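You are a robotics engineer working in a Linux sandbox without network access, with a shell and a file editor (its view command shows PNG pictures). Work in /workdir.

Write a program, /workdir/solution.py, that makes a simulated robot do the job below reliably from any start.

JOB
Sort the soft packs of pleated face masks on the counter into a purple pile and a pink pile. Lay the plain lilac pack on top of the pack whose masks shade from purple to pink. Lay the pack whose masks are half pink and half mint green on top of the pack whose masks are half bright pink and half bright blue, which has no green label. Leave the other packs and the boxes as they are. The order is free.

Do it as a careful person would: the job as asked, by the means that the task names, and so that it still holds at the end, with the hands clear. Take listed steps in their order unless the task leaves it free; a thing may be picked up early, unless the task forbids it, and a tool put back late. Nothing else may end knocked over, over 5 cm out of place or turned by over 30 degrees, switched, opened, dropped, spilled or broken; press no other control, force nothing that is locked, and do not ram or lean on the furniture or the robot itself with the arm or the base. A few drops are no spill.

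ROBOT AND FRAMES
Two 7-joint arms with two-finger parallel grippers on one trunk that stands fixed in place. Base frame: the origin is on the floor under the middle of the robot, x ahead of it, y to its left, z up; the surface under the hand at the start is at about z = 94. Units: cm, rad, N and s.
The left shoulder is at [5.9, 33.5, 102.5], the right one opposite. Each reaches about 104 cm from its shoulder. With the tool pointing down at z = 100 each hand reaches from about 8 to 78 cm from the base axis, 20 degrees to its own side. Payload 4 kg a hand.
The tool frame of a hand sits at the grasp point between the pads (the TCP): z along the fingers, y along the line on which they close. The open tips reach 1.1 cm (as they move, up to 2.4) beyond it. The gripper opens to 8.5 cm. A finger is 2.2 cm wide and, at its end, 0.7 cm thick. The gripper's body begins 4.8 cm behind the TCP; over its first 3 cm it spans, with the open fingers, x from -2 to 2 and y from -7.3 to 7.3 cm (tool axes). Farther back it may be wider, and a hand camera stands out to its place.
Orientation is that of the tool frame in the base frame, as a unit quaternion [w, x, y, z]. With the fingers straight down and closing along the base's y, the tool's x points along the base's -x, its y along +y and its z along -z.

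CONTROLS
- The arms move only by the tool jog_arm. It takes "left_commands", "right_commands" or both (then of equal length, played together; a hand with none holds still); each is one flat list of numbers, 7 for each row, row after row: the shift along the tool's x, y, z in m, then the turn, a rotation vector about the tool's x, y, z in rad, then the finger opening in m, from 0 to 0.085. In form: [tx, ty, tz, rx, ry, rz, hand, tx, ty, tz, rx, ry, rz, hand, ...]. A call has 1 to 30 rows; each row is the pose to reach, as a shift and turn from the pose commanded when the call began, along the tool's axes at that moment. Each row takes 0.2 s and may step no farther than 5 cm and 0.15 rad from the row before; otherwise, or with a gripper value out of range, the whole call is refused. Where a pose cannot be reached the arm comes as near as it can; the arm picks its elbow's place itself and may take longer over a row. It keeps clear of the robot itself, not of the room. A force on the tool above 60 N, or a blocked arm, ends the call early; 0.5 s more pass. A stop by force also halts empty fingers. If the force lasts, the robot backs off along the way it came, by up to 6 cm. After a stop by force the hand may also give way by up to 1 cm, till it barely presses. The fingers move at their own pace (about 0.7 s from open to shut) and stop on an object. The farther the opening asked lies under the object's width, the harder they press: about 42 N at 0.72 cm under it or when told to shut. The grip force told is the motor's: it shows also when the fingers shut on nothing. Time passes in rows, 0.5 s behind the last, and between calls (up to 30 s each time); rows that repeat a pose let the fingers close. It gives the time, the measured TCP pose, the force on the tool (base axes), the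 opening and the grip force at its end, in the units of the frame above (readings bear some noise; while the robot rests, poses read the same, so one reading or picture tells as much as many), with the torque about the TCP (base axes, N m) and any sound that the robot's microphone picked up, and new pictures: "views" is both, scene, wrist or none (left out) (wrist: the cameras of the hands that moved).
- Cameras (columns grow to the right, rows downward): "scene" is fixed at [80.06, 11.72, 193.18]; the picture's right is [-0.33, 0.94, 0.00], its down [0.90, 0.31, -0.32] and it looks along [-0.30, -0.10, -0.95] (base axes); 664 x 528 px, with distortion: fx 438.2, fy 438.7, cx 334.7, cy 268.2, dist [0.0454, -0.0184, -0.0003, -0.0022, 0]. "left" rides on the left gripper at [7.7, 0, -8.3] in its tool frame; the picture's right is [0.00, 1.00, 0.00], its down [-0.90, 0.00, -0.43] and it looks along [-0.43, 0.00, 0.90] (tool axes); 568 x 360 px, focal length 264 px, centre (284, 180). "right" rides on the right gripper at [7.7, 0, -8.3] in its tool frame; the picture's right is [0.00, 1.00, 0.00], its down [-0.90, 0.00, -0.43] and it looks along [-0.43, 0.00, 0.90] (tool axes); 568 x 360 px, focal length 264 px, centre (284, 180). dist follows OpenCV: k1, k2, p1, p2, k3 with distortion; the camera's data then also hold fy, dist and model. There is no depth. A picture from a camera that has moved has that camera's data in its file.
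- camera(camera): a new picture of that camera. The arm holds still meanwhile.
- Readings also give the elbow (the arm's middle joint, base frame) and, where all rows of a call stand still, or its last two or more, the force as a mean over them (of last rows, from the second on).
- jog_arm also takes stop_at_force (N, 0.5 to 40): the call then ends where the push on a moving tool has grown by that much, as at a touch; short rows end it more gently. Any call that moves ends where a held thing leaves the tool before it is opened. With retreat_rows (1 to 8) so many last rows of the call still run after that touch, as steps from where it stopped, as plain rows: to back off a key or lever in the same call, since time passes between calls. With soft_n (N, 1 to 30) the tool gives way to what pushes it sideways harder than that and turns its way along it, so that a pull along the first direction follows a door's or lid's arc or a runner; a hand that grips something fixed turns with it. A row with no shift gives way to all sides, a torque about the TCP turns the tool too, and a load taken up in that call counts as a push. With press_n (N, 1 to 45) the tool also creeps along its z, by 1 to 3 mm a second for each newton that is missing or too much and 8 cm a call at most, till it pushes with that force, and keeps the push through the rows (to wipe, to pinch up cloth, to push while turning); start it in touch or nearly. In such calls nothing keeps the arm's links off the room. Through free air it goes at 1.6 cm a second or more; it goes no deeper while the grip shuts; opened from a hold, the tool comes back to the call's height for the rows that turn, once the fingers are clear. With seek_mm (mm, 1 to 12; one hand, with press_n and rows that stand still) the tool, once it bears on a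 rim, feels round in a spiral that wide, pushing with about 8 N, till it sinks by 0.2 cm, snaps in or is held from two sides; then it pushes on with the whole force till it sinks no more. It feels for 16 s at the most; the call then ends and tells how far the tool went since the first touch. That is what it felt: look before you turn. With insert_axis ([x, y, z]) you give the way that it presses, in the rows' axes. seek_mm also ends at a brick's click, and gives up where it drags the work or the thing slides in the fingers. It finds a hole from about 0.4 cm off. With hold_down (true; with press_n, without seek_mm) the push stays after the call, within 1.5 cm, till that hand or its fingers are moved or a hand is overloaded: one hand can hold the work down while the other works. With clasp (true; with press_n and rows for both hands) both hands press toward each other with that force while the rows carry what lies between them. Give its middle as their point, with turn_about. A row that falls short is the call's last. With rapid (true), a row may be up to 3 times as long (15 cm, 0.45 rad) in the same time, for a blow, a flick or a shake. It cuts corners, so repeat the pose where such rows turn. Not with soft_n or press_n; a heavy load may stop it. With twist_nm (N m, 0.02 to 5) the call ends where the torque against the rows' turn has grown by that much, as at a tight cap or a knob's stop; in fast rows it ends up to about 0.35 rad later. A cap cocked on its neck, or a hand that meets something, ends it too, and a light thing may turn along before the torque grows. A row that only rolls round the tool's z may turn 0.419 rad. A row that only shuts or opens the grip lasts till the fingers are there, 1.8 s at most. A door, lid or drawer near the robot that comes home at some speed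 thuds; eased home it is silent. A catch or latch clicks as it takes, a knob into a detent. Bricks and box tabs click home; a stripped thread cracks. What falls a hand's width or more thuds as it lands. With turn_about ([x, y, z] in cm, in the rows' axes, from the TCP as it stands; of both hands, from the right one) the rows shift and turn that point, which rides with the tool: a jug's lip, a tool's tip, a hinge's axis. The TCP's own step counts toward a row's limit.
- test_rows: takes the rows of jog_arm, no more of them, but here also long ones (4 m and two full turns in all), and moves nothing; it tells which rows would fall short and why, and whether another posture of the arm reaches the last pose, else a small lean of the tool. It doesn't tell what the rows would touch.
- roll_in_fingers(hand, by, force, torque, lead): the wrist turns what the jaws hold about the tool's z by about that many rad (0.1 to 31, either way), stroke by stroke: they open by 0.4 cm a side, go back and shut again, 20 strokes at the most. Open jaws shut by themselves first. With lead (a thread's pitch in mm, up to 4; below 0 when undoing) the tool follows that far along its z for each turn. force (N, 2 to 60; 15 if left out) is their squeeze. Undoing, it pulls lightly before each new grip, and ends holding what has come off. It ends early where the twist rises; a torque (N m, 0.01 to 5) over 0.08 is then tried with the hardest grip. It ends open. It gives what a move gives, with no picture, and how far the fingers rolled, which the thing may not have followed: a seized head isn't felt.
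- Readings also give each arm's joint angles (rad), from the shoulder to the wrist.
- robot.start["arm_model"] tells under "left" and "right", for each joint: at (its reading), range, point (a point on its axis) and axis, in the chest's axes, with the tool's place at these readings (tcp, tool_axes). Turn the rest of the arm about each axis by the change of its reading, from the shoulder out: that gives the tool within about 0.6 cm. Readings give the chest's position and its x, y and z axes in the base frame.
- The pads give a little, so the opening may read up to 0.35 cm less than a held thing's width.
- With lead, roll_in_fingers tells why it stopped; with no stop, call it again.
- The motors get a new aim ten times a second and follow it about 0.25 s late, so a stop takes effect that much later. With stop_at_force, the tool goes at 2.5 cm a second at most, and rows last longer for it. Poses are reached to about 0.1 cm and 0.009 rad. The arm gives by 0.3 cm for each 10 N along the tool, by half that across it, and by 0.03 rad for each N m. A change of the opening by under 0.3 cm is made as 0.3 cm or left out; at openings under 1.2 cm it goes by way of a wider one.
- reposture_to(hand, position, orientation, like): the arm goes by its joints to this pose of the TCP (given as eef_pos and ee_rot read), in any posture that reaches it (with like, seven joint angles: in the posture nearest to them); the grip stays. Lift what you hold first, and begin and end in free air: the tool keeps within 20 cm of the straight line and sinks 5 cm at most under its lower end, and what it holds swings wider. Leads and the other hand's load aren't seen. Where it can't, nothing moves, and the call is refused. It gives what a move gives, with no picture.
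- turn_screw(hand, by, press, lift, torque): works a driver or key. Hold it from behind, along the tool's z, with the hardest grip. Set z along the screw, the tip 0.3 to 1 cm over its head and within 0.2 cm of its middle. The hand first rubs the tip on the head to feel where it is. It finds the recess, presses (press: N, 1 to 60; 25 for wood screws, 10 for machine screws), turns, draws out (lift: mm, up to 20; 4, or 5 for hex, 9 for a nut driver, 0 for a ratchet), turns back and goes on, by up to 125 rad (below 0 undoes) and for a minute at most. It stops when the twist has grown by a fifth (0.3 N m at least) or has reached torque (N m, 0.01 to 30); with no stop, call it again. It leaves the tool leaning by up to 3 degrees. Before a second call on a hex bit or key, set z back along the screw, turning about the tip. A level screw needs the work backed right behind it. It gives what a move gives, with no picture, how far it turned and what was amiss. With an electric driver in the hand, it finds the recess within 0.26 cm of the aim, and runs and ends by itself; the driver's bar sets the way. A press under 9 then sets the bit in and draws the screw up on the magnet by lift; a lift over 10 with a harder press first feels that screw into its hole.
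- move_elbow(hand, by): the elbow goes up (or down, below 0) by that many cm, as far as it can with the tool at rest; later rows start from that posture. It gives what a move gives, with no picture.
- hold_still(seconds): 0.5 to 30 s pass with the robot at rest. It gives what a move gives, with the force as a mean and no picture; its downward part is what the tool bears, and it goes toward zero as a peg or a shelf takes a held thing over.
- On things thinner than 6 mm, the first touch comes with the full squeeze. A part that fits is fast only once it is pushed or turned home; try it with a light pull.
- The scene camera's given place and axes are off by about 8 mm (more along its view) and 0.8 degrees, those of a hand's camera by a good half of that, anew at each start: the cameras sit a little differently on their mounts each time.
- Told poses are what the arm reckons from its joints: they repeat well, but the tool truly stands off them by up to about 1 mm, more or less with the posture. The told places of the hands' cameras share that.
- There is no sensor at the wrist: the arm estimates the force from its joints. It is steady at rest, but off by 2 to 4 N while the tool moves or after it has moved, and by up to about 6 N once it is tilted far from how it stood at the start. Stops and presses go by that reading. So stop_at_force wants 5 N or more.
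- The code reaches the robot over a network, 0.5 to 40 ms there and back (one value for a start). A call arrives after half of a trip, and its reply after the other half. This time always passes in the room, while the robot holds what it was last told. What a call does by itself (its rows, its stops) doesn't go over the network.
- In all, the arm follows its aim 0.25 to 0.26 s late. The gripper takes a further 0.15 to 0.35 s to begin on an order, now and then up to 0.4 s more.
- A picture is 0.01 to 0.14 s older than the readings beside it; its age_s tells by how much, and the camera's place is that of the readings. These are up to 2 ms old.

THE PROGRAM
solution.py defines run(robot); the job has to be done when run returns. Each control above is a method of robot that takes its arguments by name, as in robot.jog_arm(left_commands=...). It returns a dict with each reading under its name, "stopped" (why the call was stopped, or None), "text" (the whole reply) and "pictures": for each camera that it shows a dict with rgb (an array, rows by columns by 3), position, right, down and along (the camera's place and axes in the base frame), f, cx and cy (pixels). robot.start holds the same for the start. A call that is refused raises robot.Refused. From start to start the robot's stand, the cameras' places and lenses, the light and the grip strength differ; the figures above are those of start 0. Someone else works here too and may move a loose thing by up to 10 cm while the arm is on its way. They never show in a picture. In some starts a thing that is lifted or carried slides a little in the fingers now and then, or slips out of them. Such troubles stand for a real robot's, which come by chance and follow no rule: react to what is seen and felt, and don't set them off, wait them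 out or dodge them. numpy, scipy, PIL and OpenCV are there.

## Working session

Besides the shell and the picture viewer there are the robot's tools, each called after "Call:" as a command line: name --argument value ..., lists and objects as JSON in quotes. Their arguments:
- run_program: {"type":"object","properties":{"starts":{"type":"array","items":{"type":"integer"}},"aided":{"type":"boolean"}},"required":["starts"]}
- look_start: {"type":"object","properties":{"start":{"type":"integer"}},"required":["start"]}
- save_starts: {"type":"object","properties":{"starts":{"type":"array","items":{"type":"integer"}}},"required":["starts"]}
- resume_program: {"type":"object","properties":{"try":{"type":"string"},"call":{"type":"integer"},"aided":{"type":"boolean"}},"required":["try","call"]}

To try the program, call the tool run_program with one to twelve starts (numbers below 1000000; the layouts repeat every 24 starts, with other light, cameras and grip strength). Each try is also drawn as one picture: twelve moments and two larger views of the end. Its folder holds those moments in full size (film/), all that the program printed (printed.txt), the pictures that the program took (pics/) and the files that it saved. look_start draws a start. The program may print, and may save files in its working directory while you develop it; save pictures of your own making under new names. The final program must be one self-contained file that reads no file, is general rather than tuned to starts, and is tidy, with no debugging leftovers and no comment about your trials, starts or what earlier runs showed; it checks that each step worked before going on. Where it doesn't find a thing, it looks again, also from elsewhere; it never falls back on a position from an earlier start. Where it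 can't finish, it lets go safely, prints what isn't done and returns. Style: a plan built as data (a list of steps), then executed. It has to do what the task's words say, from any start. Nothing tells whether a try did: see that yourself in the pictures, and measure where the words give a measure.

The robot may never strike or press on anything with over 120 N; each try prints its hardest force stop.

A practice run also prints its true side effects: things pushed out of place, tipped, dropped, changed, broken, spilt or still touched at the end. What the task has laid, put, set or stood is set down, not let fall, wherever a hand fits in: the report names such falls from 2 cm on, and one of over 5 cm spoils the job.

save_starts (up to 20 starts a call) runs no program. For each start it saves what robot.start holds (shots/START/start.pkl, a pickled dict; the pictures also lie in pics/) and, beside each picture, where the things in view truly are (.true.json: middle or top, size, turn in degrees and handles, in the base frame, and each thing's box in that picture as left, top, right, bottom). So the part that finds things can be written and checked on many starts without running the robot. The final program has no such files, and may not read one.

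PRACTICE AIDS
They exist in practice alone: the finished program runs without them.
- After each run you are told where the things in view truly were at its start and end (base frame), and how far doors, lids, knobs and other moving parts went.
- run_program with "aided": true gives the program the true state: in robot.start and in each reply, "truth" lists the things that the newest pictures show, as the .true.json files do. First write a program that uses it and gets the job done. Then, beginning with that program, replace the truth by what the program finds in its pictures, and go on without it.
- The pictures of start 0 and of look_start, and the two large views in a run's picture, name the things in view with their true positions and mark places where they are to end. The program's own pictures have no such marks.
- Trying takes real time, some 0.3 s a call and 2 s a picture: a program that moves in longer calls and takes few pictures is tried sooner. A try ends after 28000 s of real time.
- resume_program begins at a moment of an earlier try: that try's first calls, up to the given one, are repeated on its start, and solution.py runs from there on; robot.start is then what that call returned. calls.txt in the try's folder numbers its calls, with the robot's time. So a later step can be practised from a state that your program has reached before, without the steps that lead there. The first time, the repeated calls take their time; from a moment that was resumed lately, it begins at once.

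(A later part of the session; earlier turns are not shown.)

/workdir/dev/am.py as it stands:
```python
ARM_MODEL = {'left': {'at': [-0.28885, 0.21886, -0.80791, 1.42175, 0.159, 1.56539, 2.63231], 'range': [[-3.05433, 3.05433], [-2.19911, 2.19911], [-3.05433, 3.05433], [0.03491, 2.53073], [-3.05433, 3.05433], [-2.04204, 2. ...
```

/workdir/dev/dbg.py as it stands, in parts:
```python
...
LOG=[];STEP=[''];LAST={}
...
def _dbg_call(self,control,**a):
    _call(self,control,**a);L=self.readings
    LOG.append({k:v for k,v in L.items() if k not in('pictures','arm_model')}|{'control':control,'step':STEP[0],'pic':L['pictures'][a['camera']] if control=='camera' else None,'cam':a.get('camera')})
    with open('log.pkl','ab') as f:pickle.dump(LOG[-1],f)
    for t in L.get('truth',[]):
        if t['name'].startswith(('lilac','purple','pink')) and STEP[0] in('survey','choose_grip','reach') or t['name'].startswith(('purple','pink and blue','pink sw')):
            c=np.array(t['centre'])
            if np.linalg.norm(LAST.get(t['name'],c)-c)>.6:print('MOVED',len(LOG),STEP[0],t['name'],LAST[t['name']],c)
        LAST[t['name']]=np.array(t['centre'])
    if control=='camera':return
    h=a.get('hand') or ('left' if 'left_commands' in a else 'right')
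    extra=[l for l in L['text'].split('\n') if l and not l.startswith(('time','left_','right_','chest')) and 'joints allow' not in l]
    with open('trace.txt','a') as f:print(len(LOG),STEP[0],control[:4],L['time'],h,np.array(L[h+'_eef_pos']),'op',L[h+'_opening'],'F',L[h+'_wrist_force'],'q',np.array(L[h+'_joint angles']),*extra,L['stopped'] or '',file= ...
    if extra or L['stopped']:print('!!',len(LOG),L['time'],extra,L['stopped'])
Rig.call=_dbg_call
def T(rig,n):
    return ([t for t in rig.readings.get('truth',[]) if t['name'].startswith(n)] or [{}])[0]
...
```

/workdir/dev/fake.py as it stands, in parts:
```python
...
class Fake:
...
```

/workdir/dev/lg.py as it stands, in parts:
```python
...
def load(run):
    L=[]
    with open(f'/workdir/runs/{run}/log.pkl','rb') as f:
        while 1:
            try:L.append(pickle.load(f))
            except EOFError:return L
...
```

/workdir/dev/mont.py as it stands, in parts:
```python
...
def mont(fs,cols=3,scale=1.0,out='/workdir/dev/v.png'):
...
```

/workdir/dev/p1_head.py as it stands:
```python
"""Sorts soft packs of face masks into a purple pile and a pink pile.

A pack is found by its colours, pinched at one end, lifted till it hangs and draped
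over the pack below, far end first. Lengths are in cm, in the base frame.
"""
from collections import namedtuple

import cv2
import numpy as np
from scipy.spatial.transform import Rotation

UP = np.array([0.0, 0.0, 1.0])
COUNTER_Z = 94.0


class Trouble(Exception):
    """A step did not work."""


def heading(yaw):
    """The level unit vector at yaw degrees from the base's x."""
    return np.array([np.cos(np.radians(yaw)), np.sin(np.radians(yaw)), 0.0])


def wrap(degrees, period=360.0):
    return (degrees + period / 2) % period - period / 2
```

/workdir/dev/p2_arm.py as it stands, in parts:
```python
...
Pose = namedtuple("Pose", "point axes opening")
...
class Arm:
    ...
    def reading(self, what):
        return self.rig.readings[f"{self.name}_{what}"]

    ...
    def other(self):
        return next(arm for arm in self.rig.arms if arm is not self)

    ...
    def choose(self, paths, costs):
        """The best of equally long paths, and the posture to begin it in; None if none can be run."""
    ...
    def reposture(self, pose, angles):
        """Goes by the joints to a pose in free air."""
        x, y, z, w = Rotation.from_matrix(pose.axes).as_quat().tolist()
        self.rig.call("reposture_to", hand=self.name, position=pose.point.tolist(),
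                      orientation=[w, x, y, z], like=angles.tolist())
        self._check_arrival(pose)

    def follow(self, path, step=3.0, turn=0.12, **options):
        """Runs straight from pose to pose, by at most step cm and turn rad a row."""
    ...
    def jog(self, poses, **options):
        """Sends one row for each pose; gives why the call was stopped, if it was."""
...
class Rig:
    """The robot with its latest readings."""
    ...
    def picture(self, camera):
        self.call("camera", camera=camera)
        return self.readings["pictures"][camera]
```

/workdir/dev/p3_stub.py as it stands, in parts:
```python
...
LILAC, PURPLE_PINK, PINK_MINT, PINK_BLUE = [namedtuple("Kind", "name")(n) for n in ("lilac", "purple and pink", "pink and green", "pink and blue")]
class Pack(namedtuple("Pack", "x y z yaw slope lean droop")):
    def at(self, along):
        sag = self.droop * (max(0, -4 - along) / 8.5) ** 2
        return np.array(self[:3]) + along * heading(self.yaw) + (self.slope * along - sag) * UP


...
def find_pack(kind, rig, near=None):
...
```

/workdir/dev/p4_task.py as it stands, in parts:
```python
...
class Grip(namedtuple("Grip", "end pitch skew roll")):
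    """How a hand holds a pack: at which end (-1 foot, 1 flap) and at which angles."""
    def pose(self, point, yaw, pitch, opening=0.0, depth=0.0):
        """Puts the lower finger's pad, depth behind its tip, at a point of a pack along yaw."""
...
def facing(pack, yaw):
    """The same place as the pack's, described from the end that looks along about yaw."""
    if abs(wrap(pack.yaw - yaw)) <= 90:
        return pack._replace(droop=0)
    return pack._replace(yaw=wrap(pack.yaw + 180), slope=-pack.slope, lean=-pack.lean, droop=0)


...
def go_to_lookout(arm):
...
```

View /workdir/dev/v.png

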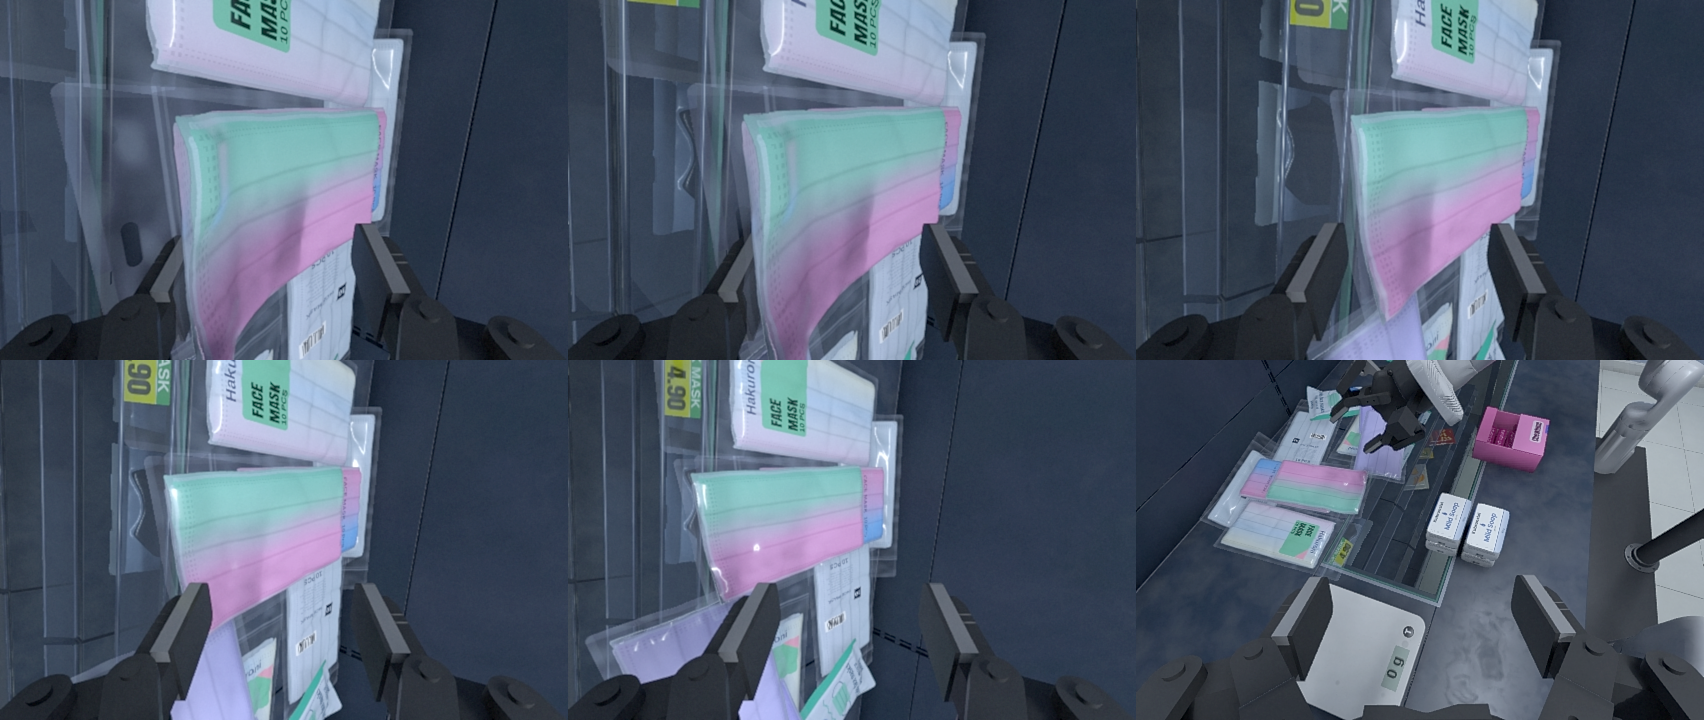

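```bash
cd /workdir && grep -E "drape|let_go" runs/011_start9/trace.txt | sed -n 6,7p | cut -c1-130; cat > dev/x1.py <<'E'


def run(robot):
    robot.start.setdefault('arm_model', ARM_MODEL)
    rig = Rig(robot); arm = min(rig.arms, key=lambda a: a.opening); arm.opening = 0
    n, yaw = ('lilac', -67) if arm.pose.axes[1, 2] < -.3 else ('pink and g', 11)
    p = arm.pose; u = heading(yaw); tip = p.point + 2.4 * p.axes[:, 2]
    g = Grip(-1, 35, np.degrees(np.arcsin(p.axes[:, 2] @ heading(yaw + 90))), 0 if p.axes[2, 1] > 0 else 180)
    STEP[0] = 'x'
    def c():
        k = np.array(T(rig, n)['corners']); return round(float(np.sort((k - tip) @ u)[:2].mean()), 1)
    for pitch, up in ((38, 0), (55, 0), (38, 2.5), (70, 0), (38, 0), (55, 2), (55, 0), (38, 2.5), (70, 0), (38, 0)):
        try:
            r = [c()]
            arm.follow([g.pose(tip + up * UP, yaw, 38, 0)], step=1)
            arm.follow([g.pose(tip + up * UP, yaw, 38, 6)] * 3, step=1); r += [c()]
            b = 3.5 * (np.cos(np.radians(38)) - np.cos(np.radians(pitch))) * 0.0
            arm.follow([g.pose(tip + up * UP, yaw, pitch, 6)], step=1); r += [c()]
            arm.follow([g.pose(tip + up * UP - 2 * u, yaw, pitch, 6)], step=1); r += [c()]
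            arm.follow([g.pose(tip + up * UP, yaw, 38, 6)], step=1); r += [c()]
            arm.follow([g.pose(tip, yaw, 38, 0)] * 4, step=.4); r += [c()]
            print(pitch, up, r, arm.reading('opening'))
        except Trouble as t:
            print(t)
E
cat dev/p1_head.py dev/p2_arm.py dev/p3_stub.py dev/p4_task.py dev/dbg.py dev/am.py dev/x1.py > solution.py
```

```text
31 drape jog_ 48.1 left [62.4  0.1 99.6] op 0.16 F [-1.2, 2.0, -2.4] q [-0.   0.6 -0.4  1.6  2.1 -0.6  0.2] 
35 let_go jog_ 51.2 left [ 60.9   3.5 101.1] op 6.0 F [-0.6, 1.3, -3.0] q [-0.1  0.6 -0.4  1.7  2.2 -0.6  0.2] 
```

Call:
resume_program --try "011_start9" --call 34 --aided true

```text
start 9: the program ran to its end; ended at 139 s after 60 calls; force stops 0; side effects: masks lilac is still touched; picture: runs/013_start9/film.png
truly, at the start (base frame, cm): lilac mask pack middle [35.0, 17.0, 101.3], turned -90.0 degrees; purple and pink mask pack middle [66.6, -9.8, 96.2], turned 23.0 degrees; pink and green mask pack middle [35.1, -11.0, 100.5], turned -90.0 degrees; pink and blue mask pack middle [73.2, 16.3, 96.0], turned 101.0 degrees; soap box middle [40.5, 17.0, 99.1], turned -90.0 degrees; soap box middle [40.5, 17.0, 95.7], turned -90.0 degrees; soap box middle [33.5, 17.0, 95.7], turned -90.0 degrees; pink sweets box middle [33.5, -11.0, 96.7], turned 0.0 degrees; kitchen scale tare button middle [40.9, 37.5, 95.9], slid to -0.0 (shut 0.0, open 0.2); kitchen scale middle [49.5, 43.0, 94.9], turned -90.0 degrees; green-label mask pack middle [67.0, -2.0, 95.5], turned 6.0 degrees; green-label mask pack middle [69.4, 27.8, 95.2], turned 95.0 degrees; kids mask pack middle [78.2, -11.2, 96.4], turned 128.0 degrees; white mask pack middle [80.8, 1.5, 95.3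], turned -167.0 degrees
truly, at the end (base frame, cm): lilac mask pack middle [58.5, -10.1, 96.2]; purple and pink mask pack middle [66.8, -9.9, 95.9]; pink and green mask pack middle [35.1, -11.0, 100.5], turned -90.0 degrees; pink and blue mask pack middle [72.6, 16.9, 95.9], turned 102.0 degrees; green-label mask pack middle [67.0, -2.1, 95.3], turned 6.0 degrees; white mask pack middle [80.7, 1.6, 95.3], turned -167.0 degrees; kids mask pack middle [78.3, -11.8, 96.4], turned 126.0 degrees; soap box middle [40.5, 17.0, 99.1], turned -90.0 degrees; soap box middle [40.5, 17.0, 95.7], turned -90.0 degrees; white mask pack middle [82.1, 18.7, 95.8], turned -170.0 degrees; berry chew bar middle [35.5, -11.0, 95.2], turned 0.0 degrees; green-label mask pack middle [69.3, 27.9, 95.2], turned 95.0 degrees; pink sweets box middle [33.5, -11.0, 96.7], turned 0.0 degrees; berry chew bar middle [33.0, -11.0, 95.2], turned -1.0 degrees; soap box middle [33.5, 17.0, 99.1], turned -90.0 degrees; soap box middle [33.5, 17.0, 95.7], turned -90.0 degrees
truly, parts that move: kitchen scale tare button slides from 0 (shut) to 2 (open) mm: -0 at the start, -0 to -0 on the way, -0 at the end
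38 0 [-3.4, -3.2, -3.2, -5.0, -4.2, -4.6] 0.16
55 0 [-4.6, -4.1, -3.1, -4.6, -3.9, -4.1] 0.16
38 2.5 [-4.1, -3.8, -3.6, -5.3, -3.2, -3.7] 0.16
70 0 [-3.7, -3.4, -2.2, -3.6, -3.6, -4.0] 0.12
38 0 [-4.0, -3.5, -3.4, -5.3, -4.1, -4.2] 0.12
55 2 [-4.2, -3.8, -3.0, -4.7, -3.4, -4.1] 0.16
55 0 [-4.1, -3.5, -2.8, -4.5, -4.0, -4.5] 0.12
38 2.5 [-4.5, -3.2, -3.3, -5.3, -3.2, -4.0] 0.12
70 0 [-4.0, -3.4, -2.1, -3.8, -3.4, -3.8] 0.12
38 0 [-3.8, -3.2, -3.3, -5.2, -3.3, -3.9] 0.2
```

```bash
cd /workdir && python3 - <<'E'
import sys;sys.path.insert(0,'dev')
from lg import *
u=np.array([np.cos(np.radians(-67)),np.sin(np.radians(-67)),0]);v=np.cross([0,0,1],u);o=np.array([66.6,-9.8,0])
L=load('013_start9')
for i in range(0,60,6):
    print(*[np.array([(T(l,'lilac')['centre']-o)@w for w in(u,v)]) for l in L[i:i+6]],[T(l,'lilac')['top_z'] for l in L[i:i+6]])
E
```

```text
[-0.7 -0.4] [ 0.  -0.8] [ 0.  -0.8] [-1.8 -1.2] [-1.5 -1.2] [-1.9 -1.1] [101.8, 101.2, 101.3, 101.4, 102.1, 102.0]
[-2. -1.] [-1.2 -1. ] [-1.  -1.1] [-1.5 -1.2] [-0.9 -1.4] [-1.3 -1.4] [102.5, 102.0, 102.7, 102.3, 101.7, 101.8]
[-1.8 -1.4] [-1.3 -1.6] [-1.1 -1.6] [-2.7 -1.9] [-0.9 -2.2] [-1.  -2.3] [104.4, 104.3, 104.1, 103.9, 104.1, 101.6]
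[-0.9 -2.2] [-0.4 -2.3] [-0.1 -2.3] [-0.7 -2.4] [-0.7 -2.4] [-1.1 -2.6] [101.6, 101.6, 102.7, 102.7, 101.6, 101.1]
[-1.1 -2.6] [-0.5 -2.7] [-0.4 -2.8] [-2.1 -3. ] [-1.5 -3. ] [-1.7 -3.2] [100.9, 101.7, 101.6, 101.5, 101.9, 101.1]
[-2.1 -3.1] [-1.7 -3.1] [-1.6 -3.1] [-2.7 -3.3] [-1.4 -3.8] [-1.6 -3.5] [103.0, 103.9, 104.4, 104.2, 103.6, 100.9]
[-1.4 -3.5] [-0.8 -3.5] [-0.7 -3.4] [-1.8 -3.6] [-1.5 -3.6] [-2.  -3.6] [100.9, 101.6, 102.3, 102.2, 102.0, 100.9]
[-2.3 -3.5] [-2.2 -5.9] [-2.3 -6. ] [-4.4 -6.1] [-3.1 -6.6] [-2.6 -6.7] [103.6, 104.1, 104.3, 104.3, 104.4, 100.6]
[-2.6 -6.5] [-2.  -6.7] [-1.7 -6.8] [-2.9 -6.5] [-2.4 -6.8] [-2.6 -6.8] [100.5, 101.5, 102.2, 102.8, 101.7, 100.6]
[-2.7 -6.8] [-2.3 -7. ] [-2.3 -7. ] [-3.9 -6.9] [-2.8 -7.6] [-2.9 -7.6] [100.5, 101.7, 101.8, 101.8, 101.7, 100.5]
```

```bash
cd /workdir && cat > dev/x1.py <<'E'


def run(robot):
    robot.start.setdefault('arm_model', ARM_MODEL)
    rig = Rig(robot); arm = min(rig.arms, key=lambda a: a.opening); arm.opening = 0
    n, yaw = ('lilac', -67) if arm.pose.axes[1, 2] < -.3 else ('pink and g', 11)
    p = arm.pose; u = heading(yaw); tip = p.point + 2.4 * p.axes[:, 2]
    g = Grip(-1, 35, np.degrees(np.arcsin(p.axes[:, 2] @ heading(yaw + 90))), 0 if p.axes[2, 1] > 0 else 180)
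    STEP[0] = 'x'; rig.picture(arm.name); c0 = np.array(T(rig, n)['centre'])
    def c():
        d = T(rig, n)['centre'] - c0; print(np.array([d @ u, d @ heading(yaw + 90), d[2]]), T(rig, n).get('top_z'), end=' | ')
    arm.follow([g.pose(tip, yaw, 38, 5)] * 3, step=1); c()
    arm.jog([g.pose(tip - 7 * u, yaw, 38, 5)], rapid=True); c()
    arm.follow([g.pose(tip - 7 * u + 8 * UP, yaw, 38, 5)], step=1); c()
E
cat dev/p1_head.py dev/p2_arm.py dev/p3_stub.py dev/p4_task.py dev/dbg.py dev/am.py dev/x1.py > solution.py
```

```text
(no output)
```

Call:
resume_program --try "011_start9" --call 34 --aided true

```text
start 9: the program ran to its end; ended at 54 s after 4 calls; force stops 0; side effects: none; picture: runs/014_start9/film.png
truly, at the start (base frame, cm): lilac mask pack middle [35.0, 17.0, 101.3], turned -90.0 degrees; purple and pink mask pack middle [66.6, -9.8, 96.2], turned 23.0 degrees; pink and green mask pack middle [35.1, -11.0, 100.5], turned -90.0 degrees; pink and blue mask pack middle [73.2, 16.3, 96.0], turned 101.0 degrees; soap box middle [40.5, 17.0, 99.1], turned -90.0 degrees; soap box middle [40.5, 17.0, 95.7], turned -90.0 degrees; soap box middle [33.5, 17.0, 95.7], turned -90.0 degrees; pink sweets box middle [33.5, -11.0, 96.7], turned 0.0 degrees; kitchen scale tare button middle [40.9, 37.5, 95.9], slid to -0.0 (shut 0.0, open 0.2); kitchen scale middle [49.5, 43.0, 94.9], turned -90.0 degrees; green-label mask pack middle [67.0, -2.0, 95.5], turned 6.0 degrees; green-label mask pack middle [69.4, 27.8, 95.2], turned 95.0 degrees; kids mask pack middle [78.2, -11.2, 96.4], turned 128.0 degrees; white mask pack middle [80.8, 1.5, 95.3], turned -167.0 degrees
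truly, at the end (base frame, cm): lilac mask pack middle [62.9, -7.0, 96.8]; purple and pink mask pack middle [66.5, -9.8, 96.2], turned 23.0 degrees; pink and green mask pack middle [35.1, -11.0, 100.5], turned -90.0 degrees; pink and blue mask pack middle [73.2, 16.4, 96.0], turned 101.0 degrees; green-label mask pack middle [67.0, -2.0, 95.5], turned 6.0 degrees; white mask pack middle [80.8, 1.5, 95.3], turned -167.0 degrees; soap box middle [40.5, 17.0, 99.1], turned -90.0 degrees; soap box middle [40.5, 17.0, 95.7], turned -90.0 degrees; kids mask pack middle [78.2, -11.2, 96.4], turned 128.0 degrees; green-label mask pack middle [69.3, 27.8, 95.2], turned 95.0 degrees; white mask pack middle [82.1, 18.7, 95.8], turned -170.0 degrees; soap box middle [33.5, 17.0, 99.1], turned -90.0 degrees; soap box middle [33.5, 17.0, 95.7], turned -90.0 degrees; berry chew bar middle [35.5, -11.0, 95.2], turned 0.0 degrees; pink sweets box middle [33.5, -11.0, 96.7], turned 0.0 degrees; berry chew bar middle [33.0, -11.0, 95.2], turned -1.0 degrees
truly, parts that move: kitchen scale tare button slides from 0 (shut) to 2 (open) mm: -0 at the start, -0 to -0 on the way, -0 at the end
[ 0.9 -0.4 -0.1] 101.2 | [-3.3 -1.9 -0.7] 99.6 | [-3.3 -2.  -1. ] 98.5 |
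```

Call:
resume_program --try "011_start10" --call 34 --aided true

```text
start 10: the program ran to its end; ended at 55 s after 4 calls; force stops 0; side effects: masks lilac is still touched; picture: runs/015_start10/film.png
truly, at the start (base frame, cm): lilac mask pack middle [45.0, 17.0, 101.3], turned -90.0 degrees; purple and pink mask pack middle [76.6, -9.8, 96.2], turned 23.0 degrees; pink and green mask pack middle [45.1, -11.0, 100.5], turned -90.0 degrees; pink and blue mask pack middle [83.2, 16.3, 96.0], turned 101.0 degrees; soap box middle [50.5, 17.0, 99.1], turned -90.0 degrees; soap box middle [43.5, 17.0, 95.7], turned -90.0 degrees; pink sweets box middle [43.5, -11.0, 96.7], turned 0.0 degrees; soap box middle [50.5, 17.0, 95.7], turned -90.0 degrees; berry chew bar middle [45.5, -11.0, 95.2], turned 0.0 degrees; berry chew bar middle [48.0, -11.0, 95.2], turned 1.0 degrees; kitchen scale tare button middle [50.9, 37.5, 95.9], slid to -0.0 (shut 0.0, open 0.2); kitchen scale middle [59.5, 43.0, 94.9], turned -90.0 degrees; green-label mask pack middle [77.0, -2.0, 95.5], turned 6.0 degrees; green-label mask pack middle [79.4, 27.8, 95.2], turned 95.0 degrees
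truly, at the end (base frame, cm): lilac mask pack middle [69.6, -2.8, 99.4]; purple and pink mask pack middle [76.5, -9.8, 96.2], turned 23.0 degrees; pink and green mask pack middle [45.1, -11.0, 100.5], turned -90.0 degrees; pink and blue mask pack middle [83.2, 16.4, 96.0], turned 101.0 degrees; green-label mask pack middle [77.0, -2.0, 95.5], turned 6.0 degrees; white mask pack middle [90.8, 1.5, 95.3], turned -167.0 degrees; soap box middle [50.5, 17.0, 99.1], turned -90.0 degrees; soap box middle [50.5, 17.0, 95.7], turned -90.0 degrees; kids mask pack middle [88.2, -11.2, 96.4], turned 128.0 degrees; green-label mask pack middle [79.3, 27.8, 95.2], turned 95.0 degrees; white mask pack middle [92.1, 18.7, 95.8], turned -170.0 degrees; berry chew bar middle [48.0, -11.0, 95.2], turned 1.0 degrees; soap box middle [43.5, 17.0, 99.1], turned -90.0 degrees; soap box middle [43.5, 17.0, 95.7], turned -90.0 degrees; berry chew bar middle [45.5, -11.0, 95.2], turned 0.0 degrees; pink sweets box middle [43.5, -11.0, 96.7], turned 0.0 degrees
truly, parts that move: kitchen scale tare button slides from 0 (shut) to 2 (open) mm: -0 at the start, -0 to -0 on the way, -0 at the end
[ 0.7 -0.3  0. ] 100.9 | [-6.5 -2.9 -0.4] 101.2 | [-9.1 -3.6  1.6] 108.7 |
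```

```bash
cd /workdir && python3 - <<'E'
s=open('dev/x1.py').read()
s=s[:s.index("    arm.follow([g.pose(tip, yaw, 38, 5)]")]+'''    arm.follow([g.pose(tip, yaw, 38, 5)] * 3, step=1); c(); rig.picture(arm.name)
    arm.follow([g.pose(tip - 2 * u + 6 * UP, yaw, 38, 8.5)], step=1); c(); rig.picture(arm.name)
    arm.follow([g.pose(tip - 2 * u + 6 * UP, yaw, 38, 2)], step=1); c(); rig.picture(arm.name)
    arm.follow([g.pose(tip - 2 * u + 6 * UP, yaw, 60, 8.5)], step=1); c(); rig.picture(arm.name)
    arm.follow([g.pose(tip - 2 * u + 6 * UP, yaw, 80, 8.5)], step=1); c(); rig.picture(arm.name)
'''
open('dev/x1.py','w').write(s)
E
cat dev/p1_head.py dev/p2_arm.py dev/p3_stub.py dev/p4_task.py dev/dbg.py dev/am.py dev/x1.py > solution.py
cat > dev/pm.py <<'E'
import sys;sys.path.insert(0,'/workdir/dev')
from lg import *;from mont import mont;import cv2
L=load(sys.argv[1]);I=[int(a)-1 for a in sys.argv[2:]] or [i for i,l in enumerate(L) if l['pic']]
ims=[np.ascontiguousarray((255*(L[i]['pic']['rgb'][...,::-1]/255)**.7).astype('uint8')) for i in I]
for i,m in zip(I,ims):cv2.putText(m,f"{i+1} {L[i]['step']} {L[i]['cam']}",(3,14),0,.5,(0,255,255))
mont(ims,3,1)
E
```

```text
(no output)
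```

Call:
resume_program --try "011_start10" --call 34 --aided true

```text
start 10: the program ran to its end; ended at 58 s after 11 calls; force stops 0; side effects: masks lilac is still touched; picture: runs/016_start10/film.png
truly, at the start (base frame, cm): lilac mask pack middle [45.0, 17.0, 101.3], turned -90.0 degrees; purple and pink mask pack middle [76.6, -9.8, 96.2], turned 23.0 degrees; pink and green mask pack middle [45.1, -11.0, 100.5], turned -90.0 degrees; pink and blue mask pack middle [83.2, 16.3, 96.0], turned 101.0 degrees; soap box middle [50.5, 17.0, 99.1], turned -90.0 degrees; soap box middle [43.5, 17.0, 95.7], turned -90.0 degrees; pink sweets box middle [43.5, -11.0, 96.7], turned 0.0 degrees; soap box middle [50.5, 17.0, 95.7], turned -90.0 degrees; berry chew bar middle [45.5, -11.0, 95.2], turned 0.0 degrees; berry chew bar middle [48.0, -11.0, 95.2], turned 1.0 degrees; kitchen scale tare button middle [50.9, 37.5, 95.9], slid to -0.0 (shut 0.0, open 0.2); kitchen scale middle [59.5, 43.0, 94.9], turned -90.0 degrees; green-label mask pack middle [77.0, -2.0, 95.5], turned 6.0 degrees; green-label mask pack middle [79.4, 27.8, 95.2], turned 95.0 degrees
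truly, at the end (base frame, cm): lilac mask pack middle [73.7, -7.7, 99.0]; purple and pink mask pack middle [76.5, -9.8, 96.2], turned 23.0 degrees; pink and green mask pack middle [45.1, -11.0, 100.5], turned -90.0 degrees; pink and blue mask pack middle [83.2, 16.4, 96.0], turned 101.0 degrees; green-label mask pack middle [77.0, -2.0, 95.5], turned 6.0 degrees; kids mask pack middle [88.2, -11.2, 96.4], turned 128.0 degrees; white mask pack middle [90.8, 1.5, 95.3], turned -167.0 degrees; berry chew bar middle [45.5, -11.0, 95.2], turned 0.0 degrees; soap box middle [50.5, 17.0, 99.1], turned -90.0 degrees; white mask pack middle [92.1, 18.7, 95.8], turned -170.0 degrees; soap box middle [50.5, 17.0, 95.7], turned -90.0 degrees; pink sweets box middle [43.5, -11.0, 96.7], turned 0.0 degrees; green-label mask pack middle [79.3, 27.8, 95.2], turned 95.0 degrees; soap box middle [43.5, 17.0, 99.1], turned -90.0 degrees; soap box middle [43.5, 17.0, 95.7], turned -90.0 degrees; black cloth mask pack middle [85.0, 15.0, 68.3], turned -90.0 degrees
truly, parts that move: kitchen scale tare button slides from 0 (shut) to 2 (open) mm: -0 at the start, -0 to -0 on the way, -0 at the end
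[ 0.6 -0.4  0. ] 100.9 | [-3.3 -1.6  1.8] 106.9 | [-3.2 -1.7  1.7] 106.8 | [-3.  -1.8  1.3] 106.6 | !! 10 57.7 ['left hand out of reach, approached as far as the arm can: row 3 (row 3: joint 4 at its end (1 is at the shoulder); short by 0.6 cm and 0.14 rad)'] None
[-3.  -1.8  1.2] 106.6 |
```

```bash
cd /workdir && python3 dev/pm.py 016_start10
```

```text
(no output)
```

View /workdir/dev/v.png

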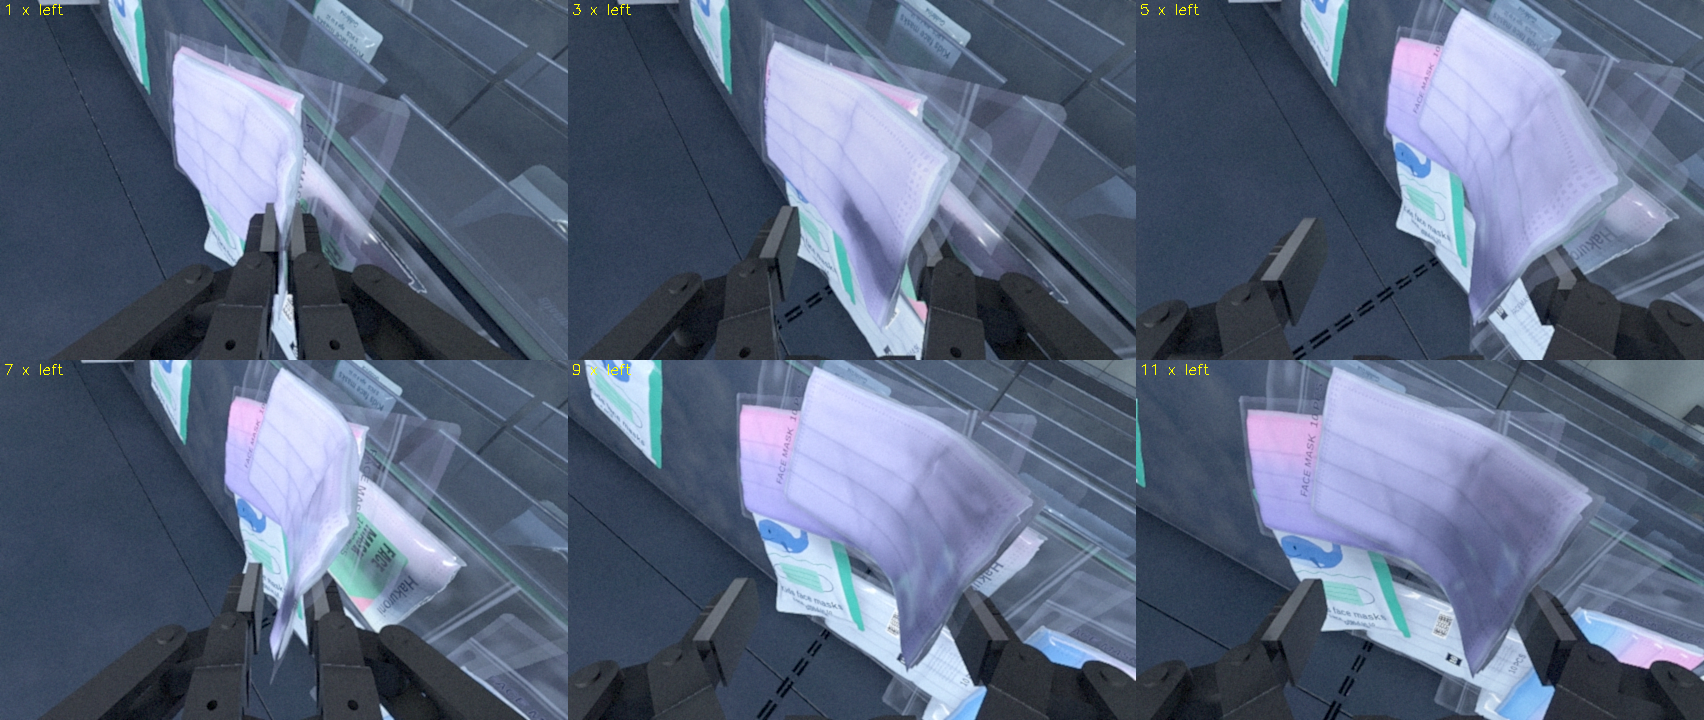

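```bash
cd /workdir && cat > dev/x2.py <<'E'


def top_pose(point, yaw, pitch, opening):
    cos, sin = np.cos(np.radians(pitch)), np.sin(np.radians(pitch))
    z = cos * heading(yaw) - sin * UP; x = sin * heading(yaw) + cos * UP
    reach = 2.4 - 1.3 * (opening / 8.5) ** 2
    return Pose(point + 1.1 * cos * UP - reach * z, np.column_stack([x, np.cross(z, x), z]), opening)


def run(robot):
    rig = Rig(robot); STEP[0] = 'x'
    for a in rig.arms: go_to_lookout(a)
    for arm, n, m, yaw in ((rig.arms[0], LILAC, PURPLE_PINK, -67), (rig.arms[0], PINK_MINT, PINK_BLUE, 11)):
        rig.picture('scene')
        top, bot = find_pack(n, rig), facing(find_pack(m, rig), yaw); P, Q = top.at(-2.5), bot.at(-2.5); pt = 55; W = 7
        def c(tag):
            t = T(rig, n.name); print(tag, arm.pose.point, arm.reading('opening'), arm.reading('wrist_force'), t.get('centre'), t.get('top_z'))
        path = [top_pose(P + 15 * UP, 0, pt, W), top_pose(P, 0, pt, W), top_pose(P + 15 * UP, 0, pt, 0), top_pose(Q + 15 * UP, yaw, pt, 0), top_pose(Q + UP, yaw, pt, 0)]
        ch = arm.choose([path], [0]); print(ch)
        arm.reposture(path[0], ch.angles); rig.picture(arm.name)
        arm.follow([top_pose(P + 1.2 * UP, 0, pt, W)])
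        arm.jog([top_pose(P + (1.2 - .2 * i) * UP, 0, pt, W) for i in range(1, 14)], stop_at_force=5); c('touch')
        z = arm.pose.point[2] - top_pose(P, 0, pt, W).point[2]; print('dz', z)
        arm.jog([top_pose(P + z * UP, 0, pt, o) for o in np.linspace(W, 4, 6)]); c('half'); rig.picture(arm.name)
        arm.jog([top_pose(P + z * UP, 0, pt, o) for o in np.r_[np.linspace(4, 0, 6), 0, 0]]); c('shut'); rig.picture(arm.name)
        arm.follow([path[2]], step=1.5); c('up'); rig.picture(arm.other.name)
        arm.follow([path[3]], step=2.5, turn=.08); c('over')
        arm.follow([path[4]], step=1); c('down'); rig.picture(arm.other.name)
        arm.jog([top_pose(Q + 1.2 * UP, yaw, pt, o) for o in np.r_[np.linspace(1, W, 10), W]]); c('open')
        arm.follow([top_pose(Q + 15 * UP, yaw, pt, W)], step=1.5); c('away'); rig.picture(arm.name)
        print(T(rig, n.name), T(rig, m.name).get('centre'))
    go_to_lookout(arm)
E
cat dev/p1_head.py dev/p2_arm.py dev/p3_stub.py dev/p4_task.py dev/dbg.py dev/x2.py > solution.py; python3 dev/fake.py 10 | grep -E "Choice|None|miss|cpu" | grep -v "\] None"
```

```text
NoneTraceback (most recent call last):
  File "/workdir/dev/fake.py", line 26, in <module>
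    t=time.time();LAST.clear();f=Fake(n);run(f);print(n,'cpu',round(time.time()-t,1),'t',f.L['time'])
                                         ~~~^^^
  File "<string>", line 523, in run
AttributeError: 'NoneType' object has no attribute 'angles'
```

```bash
cd /workdir && cat > dev/t3.py <<'E'
import sys;sys.argv=sys.argv[:1]
exec(open('/workdir/dev/fake.py').read())
for s in range(4):
    rig=Rig(Fake(s))
    for a in rig.arms: go_to_lookout(a)
    for arm,n,m,yaw in((rig.arms[0],LILAC,PURPLE_PINK,-67),(rig.arms[0],PINK_MINT,PINK_BLUE,11),(rig.arms[1],PINK_MINT,PINK_BLUE,11)):
        top,bot=find_pack(n,rig),facing(find_pack(m,rig),yaw);o=[]
        for off in(-2.5,-7):
          for pt in(35,45,55,65):
            P,Q=top.at(off),bot.at(off);H=13-off
            path=[top_pose(P+15*UP,0,pt,7),top_pose(P,0,pt,7),top_pose(P+H*UP,0,pt,0),top_pose(Q+H*UP,yaw,pt-15,0),top_pose(Q+UP,yaw,pt,0)]
            c=arm.choose([path],[0]);o.append(c and round(float(c.merit),1))
        print(s,arm.name,n.name,o)
E
python3 dev/t3.py
```

```text
0 left lilac [None, 2.7, 3.6, 3.6, None, 1.6, 3.6, 3.6]
0 left pink and green [3.2, 3.2, 3.3, 3.4, 1.1, 3.2, 3.3, 3.4]
0 right pink and green [3.2, 3.3, None, None, 1.2, 3.3, 3.3, None]
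MOVED 5  purple and pink mask pack [71.6 -4.8 96.2] [66.6 -9.8 96.2]
MOVED 5  pink and blue mask pack [78.2 21.3 96. ] [73.2 16.3 96. ]
MOVED 5  pink sweets box [38.5 -6.  96.7] [ 33.5 -11.   96.7]
1 left lilac [0.3, 3.4, 3.5, 3.5, 0.9, 3.4, 3.4, 3.5]
1 left pink and green [2.3, 3.2, 3.3, 3.3, None, 1.1, 3.0, 2.9]
1 right pink and green [3.2, 3.3, 3.4, 3.4, 2.0, 3.3, 3.3, 3.4]
MOVED 9  purple and pink mask pack [66.6 -9.8 96.2] [76.6 -9.8 96.2]
MOVED 9  pink and blue mask pack [73.2 16.3 96. ] [83.2 16.3 96. ]
MOVED 9  pink sweets box [ 33.5 -11.   96.7] [ 43.5 -11.   96.7]
2 left lilac [2.3, 3.4, 3.5, None, 1.0, 3.4, 3.5, 3.4]
2 left pink and green [3.2, 3.3, 3.3, 3.4, 3.2, 3.2, 3.3, 3.3]
2 right pink and green [3.3, 3.3, None, None, 3.3, 3.3, 3.4, None]
MOVED 13  purple and pink mask pack [76.6 -9.8 96.2] [71.6 -9.8 96.2]
MOVED 13  pink and blue mask pack [83.2 16.3 96. ] [78.2 16.3 96. ]
MOVED 13  pink sweets box [ 43.5 -11.   96.7] [ 38.5 -11.   96.7]
3 left lilac [1.0, 3.6, 3.6, 3.6, 0.5, 3.6, 3.6, 3.6]
3 left pink and green [3.2, 3.2, 3.3, 3.3, 2.1, 3.2, 3.2, 3.0]
3 right pink and green [3.3, 3.3, 3.4, None, 3.3, 3.3, 3.4, 3.3]
```

```bash
cd /workdir && sed -i 's/top_pose(Q + 15 \* UP, yaw, pt, 0)/top_pose(Q + 15 * UP, yaw, pt - 15, 0)/; s/top_pose(Q + 15 \* UP, yaw, pt, W)/top_pose(Q + 12 * UP - 8 * heading(yaw), yaw, pt, W)/' dev/x2.py; cat dev/p1_head.py dev/p2_arm.py dev/p3_stub.py dev/p4_task.py dev/dbg.py dev/x2.py > solution.py; python3 dev/fake.py 10 | grep -E "Choice|miss|cpu"
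```

```text
Choice(merit=np.float64(3.626806663948184), number=np.int64(0), angles=array([-0.7, -0.4, -0.9,  1.7, -0.2,  1.1, -0.2]))
Choice(merit=np.float64(3.492548435548439), number=np.int64(0), angles=array([ 1.3,  0.4,  0.3,  1.1,  0.4,  1.4, -1.1]))
10 cpu 1.3 t 50.5
```

Call:
run_program --starts '[10]' --aided true

```text
start 10: the program crashed; ended at 64 s after 31 calls; force stops 0; side effects: pink and green mask pack was let fall 3 cm into its place; picture: runs/017_start10/film.png
truly, at the start (base frame, cm): lilac mask pack middle [45.0, 17.0, 101.3], turned -90.0 degrees; purple and pink mask pack middle [76.6, -9.8, 96.2], turned 23.0 degrees; pink and green mask pack middle [45.1, -11.0, 100.5], turned -90.0 degrees; pink and blue mask pack middle [83.2, 16.3, 96.0], turned 101.0 degrees; soap box middle [50.5, 17.0, 99.1], turned -90.0 degrees; soap box middle [43.5, 17.0, 95.7], turned -90.0 degrees; pink sweets box middle [43.5, -11.0, 96.7], turned 0.0 degrees; soap box middle [50.5, 17.0, 95.7], turned -90.0 degrees; berry chew bar middle [45.5, -11.0, 95.2], turned 0.0 degrees; berry chew bar middle [48.0, -11.0, 95.2], turned 1.0 degrees; kitchen scale tare button middle [50.9, 37.5, 95.9], slid to -0.0 (shut 0.0, open 0.2); kitchen scale middle [59.5, 43.0, 94.9], turned -90.0 degrees; green-label mask pack middle [77.0, -2.0, 95.5], turned 6.0 degrees; green-label mask pack middle [79.4, 27.8, 95.2], turned 95.0 degrees
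truly, at the end (base frame, cm): lilac mask pack middle [77.5, -8.6, 97.7]; purple and pink mask pack middle [76.4, -9.8, 96.1], turned 23.0 degrees; pink and green mask pack middle [43.5, -10.8, 99.8]; pink and blue mask pack middle [83.1, 16.5, 96.0], turned 101.0 degrees; pink sweets box middle [43.5, -11.0, 96.7], turned 0.0 degrees; berry chew bar middle [43.0, -11.0, 95.2], turned -1.0 degrees; berry chew bar middle [45.5, -11.0, 95.2], turned 0.0 degrees; berry chew bar middle [48.0, -11.0, 95.2], turned 1.0 degrees; soap box middle [43.5, 17.0, 99.1], turned -90.0 degrees; soap box middle [50.5, 17.0, 99.1], turned -90.0 degrees; soap box middle [43.5, 17.0, 95.7], turned -90.0 degrees; soap box middle [50.5, 17.0, 95.7], turned -90.0 degrees; green-label mask pack middle [77.0, -2.0, 95.5], turned 6.0 degrees
truly, parts that move: kitchen scale tare button slides from 0 (shut) to 2 (open) mm: -0 at the start, -0 to -0 on the way, -0 at the end
uch [ 41.6  17.  103. ] 7.04 [-1.0, 2.3, 1.5] [45.0, 17.0, 100.8] 101.8
dz -0.7546846579584923
half [ 41.2  17.  103.4] 3.92 [-2.1, 0.5, 0.3] [44.6, 17.2, 101.0] 102.7
shut [ 41.1  17.  103.7] 0.48 [-1.9, 0.2, 2.5] [44.5, 17.3, 101.8] 104.3
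up [ 41.1  17.1 119.5] 0.45 [-3.6, 0.4, -1.6] [44.4, 17.1, 116.3] 120.4
over [ 74.9  -5.8 114.1] 0.45 [0.5, 0.7, -0.4] [76.7, -9.4, 111.5] 115.5
down [ 75.1  -6.2 100.4] 0.48 [-0.7, 0.8, 3.0] [76.4, -9.2, 98.3] 101.7
open [75.3 -6.7 99.8] 7.07 [0.6, 1.9, 1.6] [77.7, -8.7, 98.0] 100.3
away [ 72.1   0.7 110.6] 7.04 [-0.1, 1.0, 0.1] [77.3, -8.7, 97.8] 99.8
{'name': 'lilac mask pack', 'centre': [77.3, -8.7, 97.8], 'corners': [[86.7, -18.8, 97.8], [79.8, 4.7, 97.9], [68.3, 1.6, 96.8], [75.0, -22.3, 95.6]], 'top_z': 99.8} [76.4, -9.8, 96.1]
Choice(merit=np.float64(3.4857517780144134), number=np.int64(0), angles=array([ 1.3,  0.4,  0.3,  1.1,  0.4,  1.4, -1.1]))
!! 26 57.8 ["stopped in row 11 (left hand): the force on the tool changed by as much as was asked; the commanded pose now lies on the row's line, as far along as the tool got"] stopped in row 11 (left hand): the force on the tool changed by as much as was asked; the commanded pose now lies on the row's line, as far along as the tool got
touch [ 41.8 -11.  101.9] 7.04 [-1.2, 0.8, 3.9] [45.0, -11.0, 99.7] 101.0
dz -0.7446846579585014
half [ 41.4 -11.  102.4] 3.87 [-0.6, 1.1, -0.2] [45.0, -11.2, 99.8] 101.3
shut [ 41.2 -11.1 102.7] 0.03 [-1.4, 1.1, 1.9] [44.9, -11.5, 101.4] 104.3
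!! 31 64.1 ['stopped in row 7 (left hand): the held thing left the tool; the commanded pose is now the measured one'] stopped in row 7 (left hand): the held thing left the tool; the commanded pose is now the measured one
Traceback (most recent call last):
  File "solution.py", line 529, in run
    arm.follow([path[2]], step=1.5); c('up'); rig.picture(arm.other.name)
    ~~~~~~~~~~^^^^^^^^^^^^^^^^^^^^^
  File "solution.py", line 204, in follow
    self._check_arrival(piece[-1])
    ~~~~~~~~~~~~~~~~~~~^^^^^^^^^^^
  File "solution.py", line 219, in _check_arrival
    raise Trouble(f"the {self.name} arm stopped: {self.rig.readings['stopped']}")
<run_path>.Trouble: the left arm stopped: stopped in row 7 (left hand): the held thing left the tool; the commanded pose is now the measured one
```

```bash
cd /workdir && python3 - <<'E'
import sys;sys.path.insert(0,'dev')
from lg import *;import os
os.system('python3 dev/pm.py 017_start10 '+' '.join(str(i+1) for i,l in enumerate(load('017_start10')) if l['pic'] and l['cam']!='scene'))
E
```

```text
(no output)
```

View /workdir/dev/v.png

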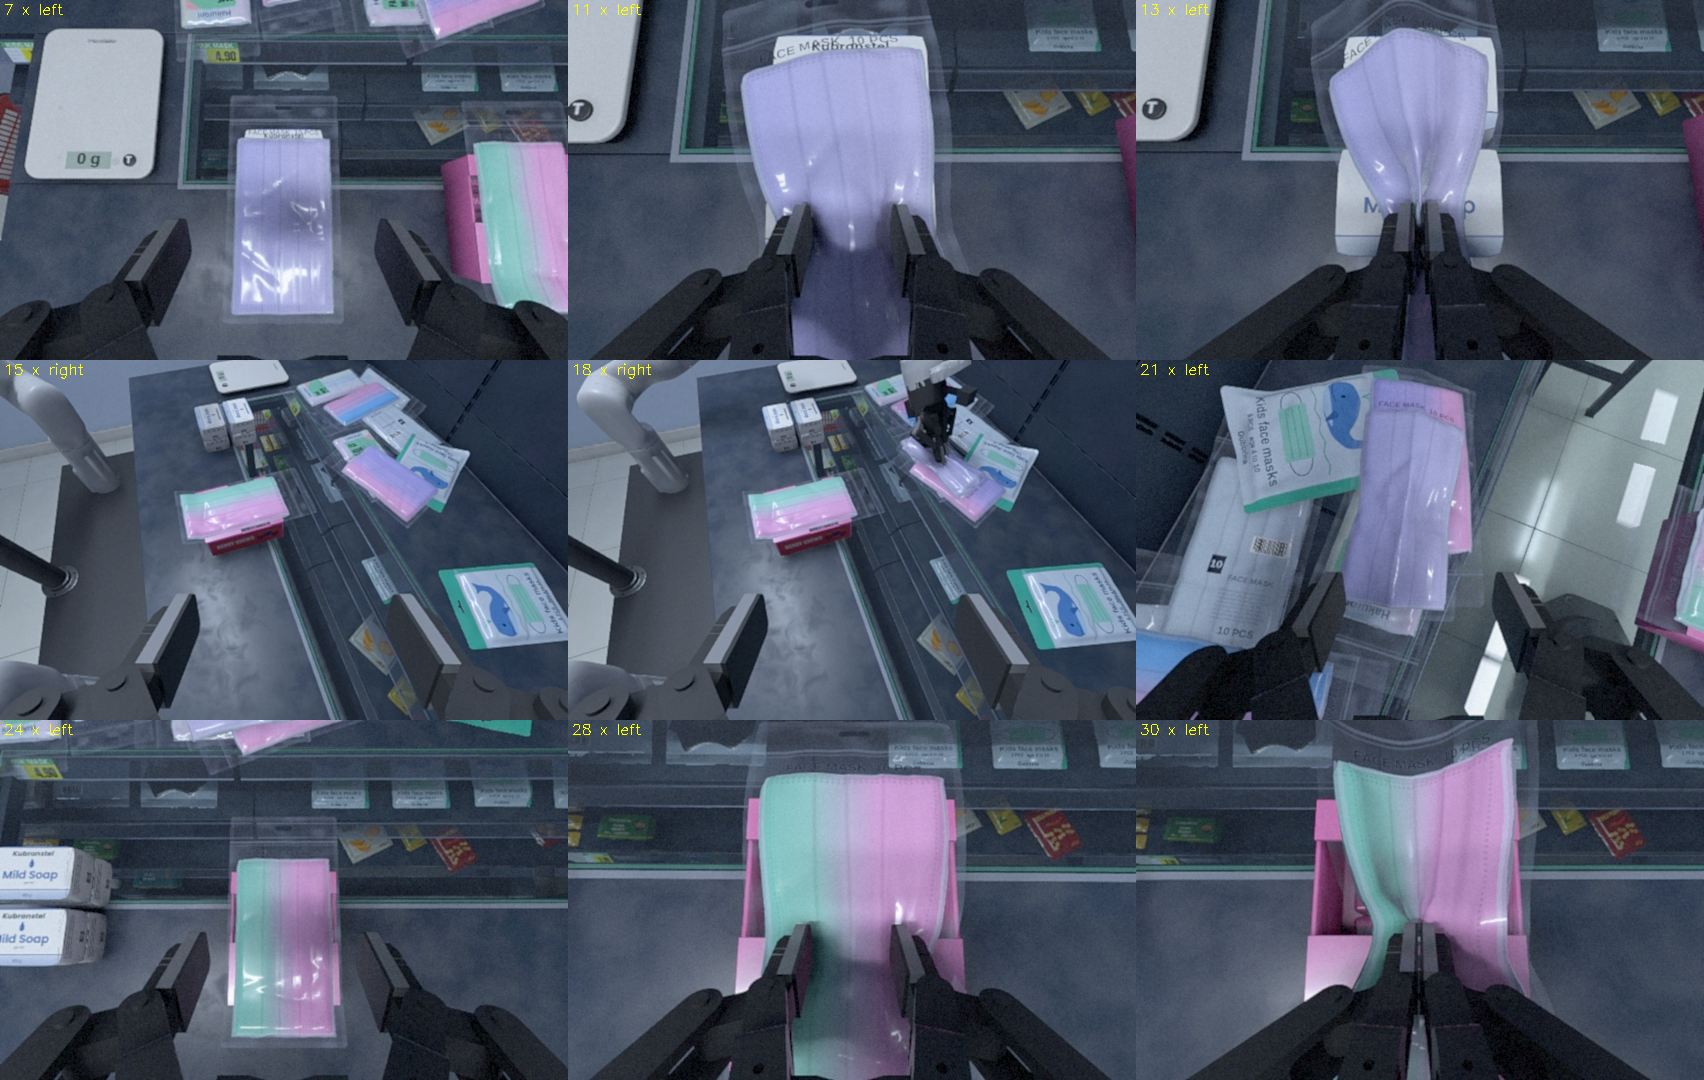

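```bash
cd /workdir && python3 - <<'E'
s=open('dev/x2.py').read()
s=s[:s.index("def run(")]+'''def run(robot):
    rig = Rig(robot); STEP[0] = 'x'
    for a in rig.arms: go_to_lookout(a)
    arm = rig.arms[0]
    for n in (PINK_MINT, LILAC):
        rig.picture('scene')
        top = find_pack(n, rig); P = top.at(-2.0); pt = 65
        def c():
            t = T(rig, n.name); return f"[dz{arm.pose.point[2] - top_pose(P, 0, pt, arm.reading('opening')).point[2]:.1f} o{arm.reading('opening')} F{arm.reading('wrist_force')[2]} top{t.get('top_z')}]"
        path = [top_pose(P + 15 * UP, 0, pt, 8.5), top_pose(P, 0, pt, 7)]
        arm.reposture(path[0], arm.choose([path], [0]).angles); rig.picture(arm.name)
        for W, F in ((7, 10), (7, 6), (8.3, 10), (5.5, 10)):
          try:
            r = []
            arm.follow([top_pose(P + .6 * UP, 0, pt, W)])
            arm.jog([top_pose(P + (.6 - .2 * i) * UP, 0, pt, W) for i in range(1, 14)], stop_at_force=5); r += [c()]
            down = (arm.pose.axes.T @ -UP).tolist()
            arm.jog([arm.pose] * 4, press_n=F, insert_axis=down); r += [c()]
            z = arm.pose.point[2] - top_pose(P, 0, pt, W).point[2]
            arm.jog([top_pose(P + z * UP, 0, pt, o) for o in np.r_[np.linspace(W, 0, 12), 0, 0]], press_n=F, insert_axis=down); r += [c()]; rig.picture(arm.name)
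            p = arm.pose
            arm.follow([p._replace(point=p.point + 4 * UP)], step=1); r += [c()]
            arm.follow([p], step=1)
            z = arm.pose.point[2] - top_pose(P, 0, pt, 0).point[2]
            arm.jog([top_pose(P + z * UP, 0, pt, o) for o in np.r_[np.linspace(1, 8.5, 12), 8.5]], press_n=5, insert_axis=down); r += [c()]
            arm.follow([top_pose(P + 4 * UP, 0, pt, 8.5)], step=1); r += [c()]
            print(W, F, *r, T(rig, n.name)['centre'])
          except Trouble as t: print(t, *r)
        rig.picture(arm.name)
        arm.follow([path[0]])
'''
open('dev/x3.py','w').write(s)
s=open('dev/dbg.py').read()
s=s.replace("    if extra or L['stopped']:print('!!',len(LOG),L['time'],extra,L['stopped'])","    if (extra or L['stopped']) and 'as much as was asked' not in L['text']:print('!!',len(LOG),L['time'],[e[:130] for e in extra])")
open('dev/dbg.py','w').write(s)
E
cat dev/p1_head.py dev/p2_arm.py dev/p3_stub.py dev/p4_task.py dev/dbg.py dev/x3.py > solution.py; python3 dev/fake.py 10 | tail -1
```

```text
10 cpu 1.1 t 133.59999999999994
```

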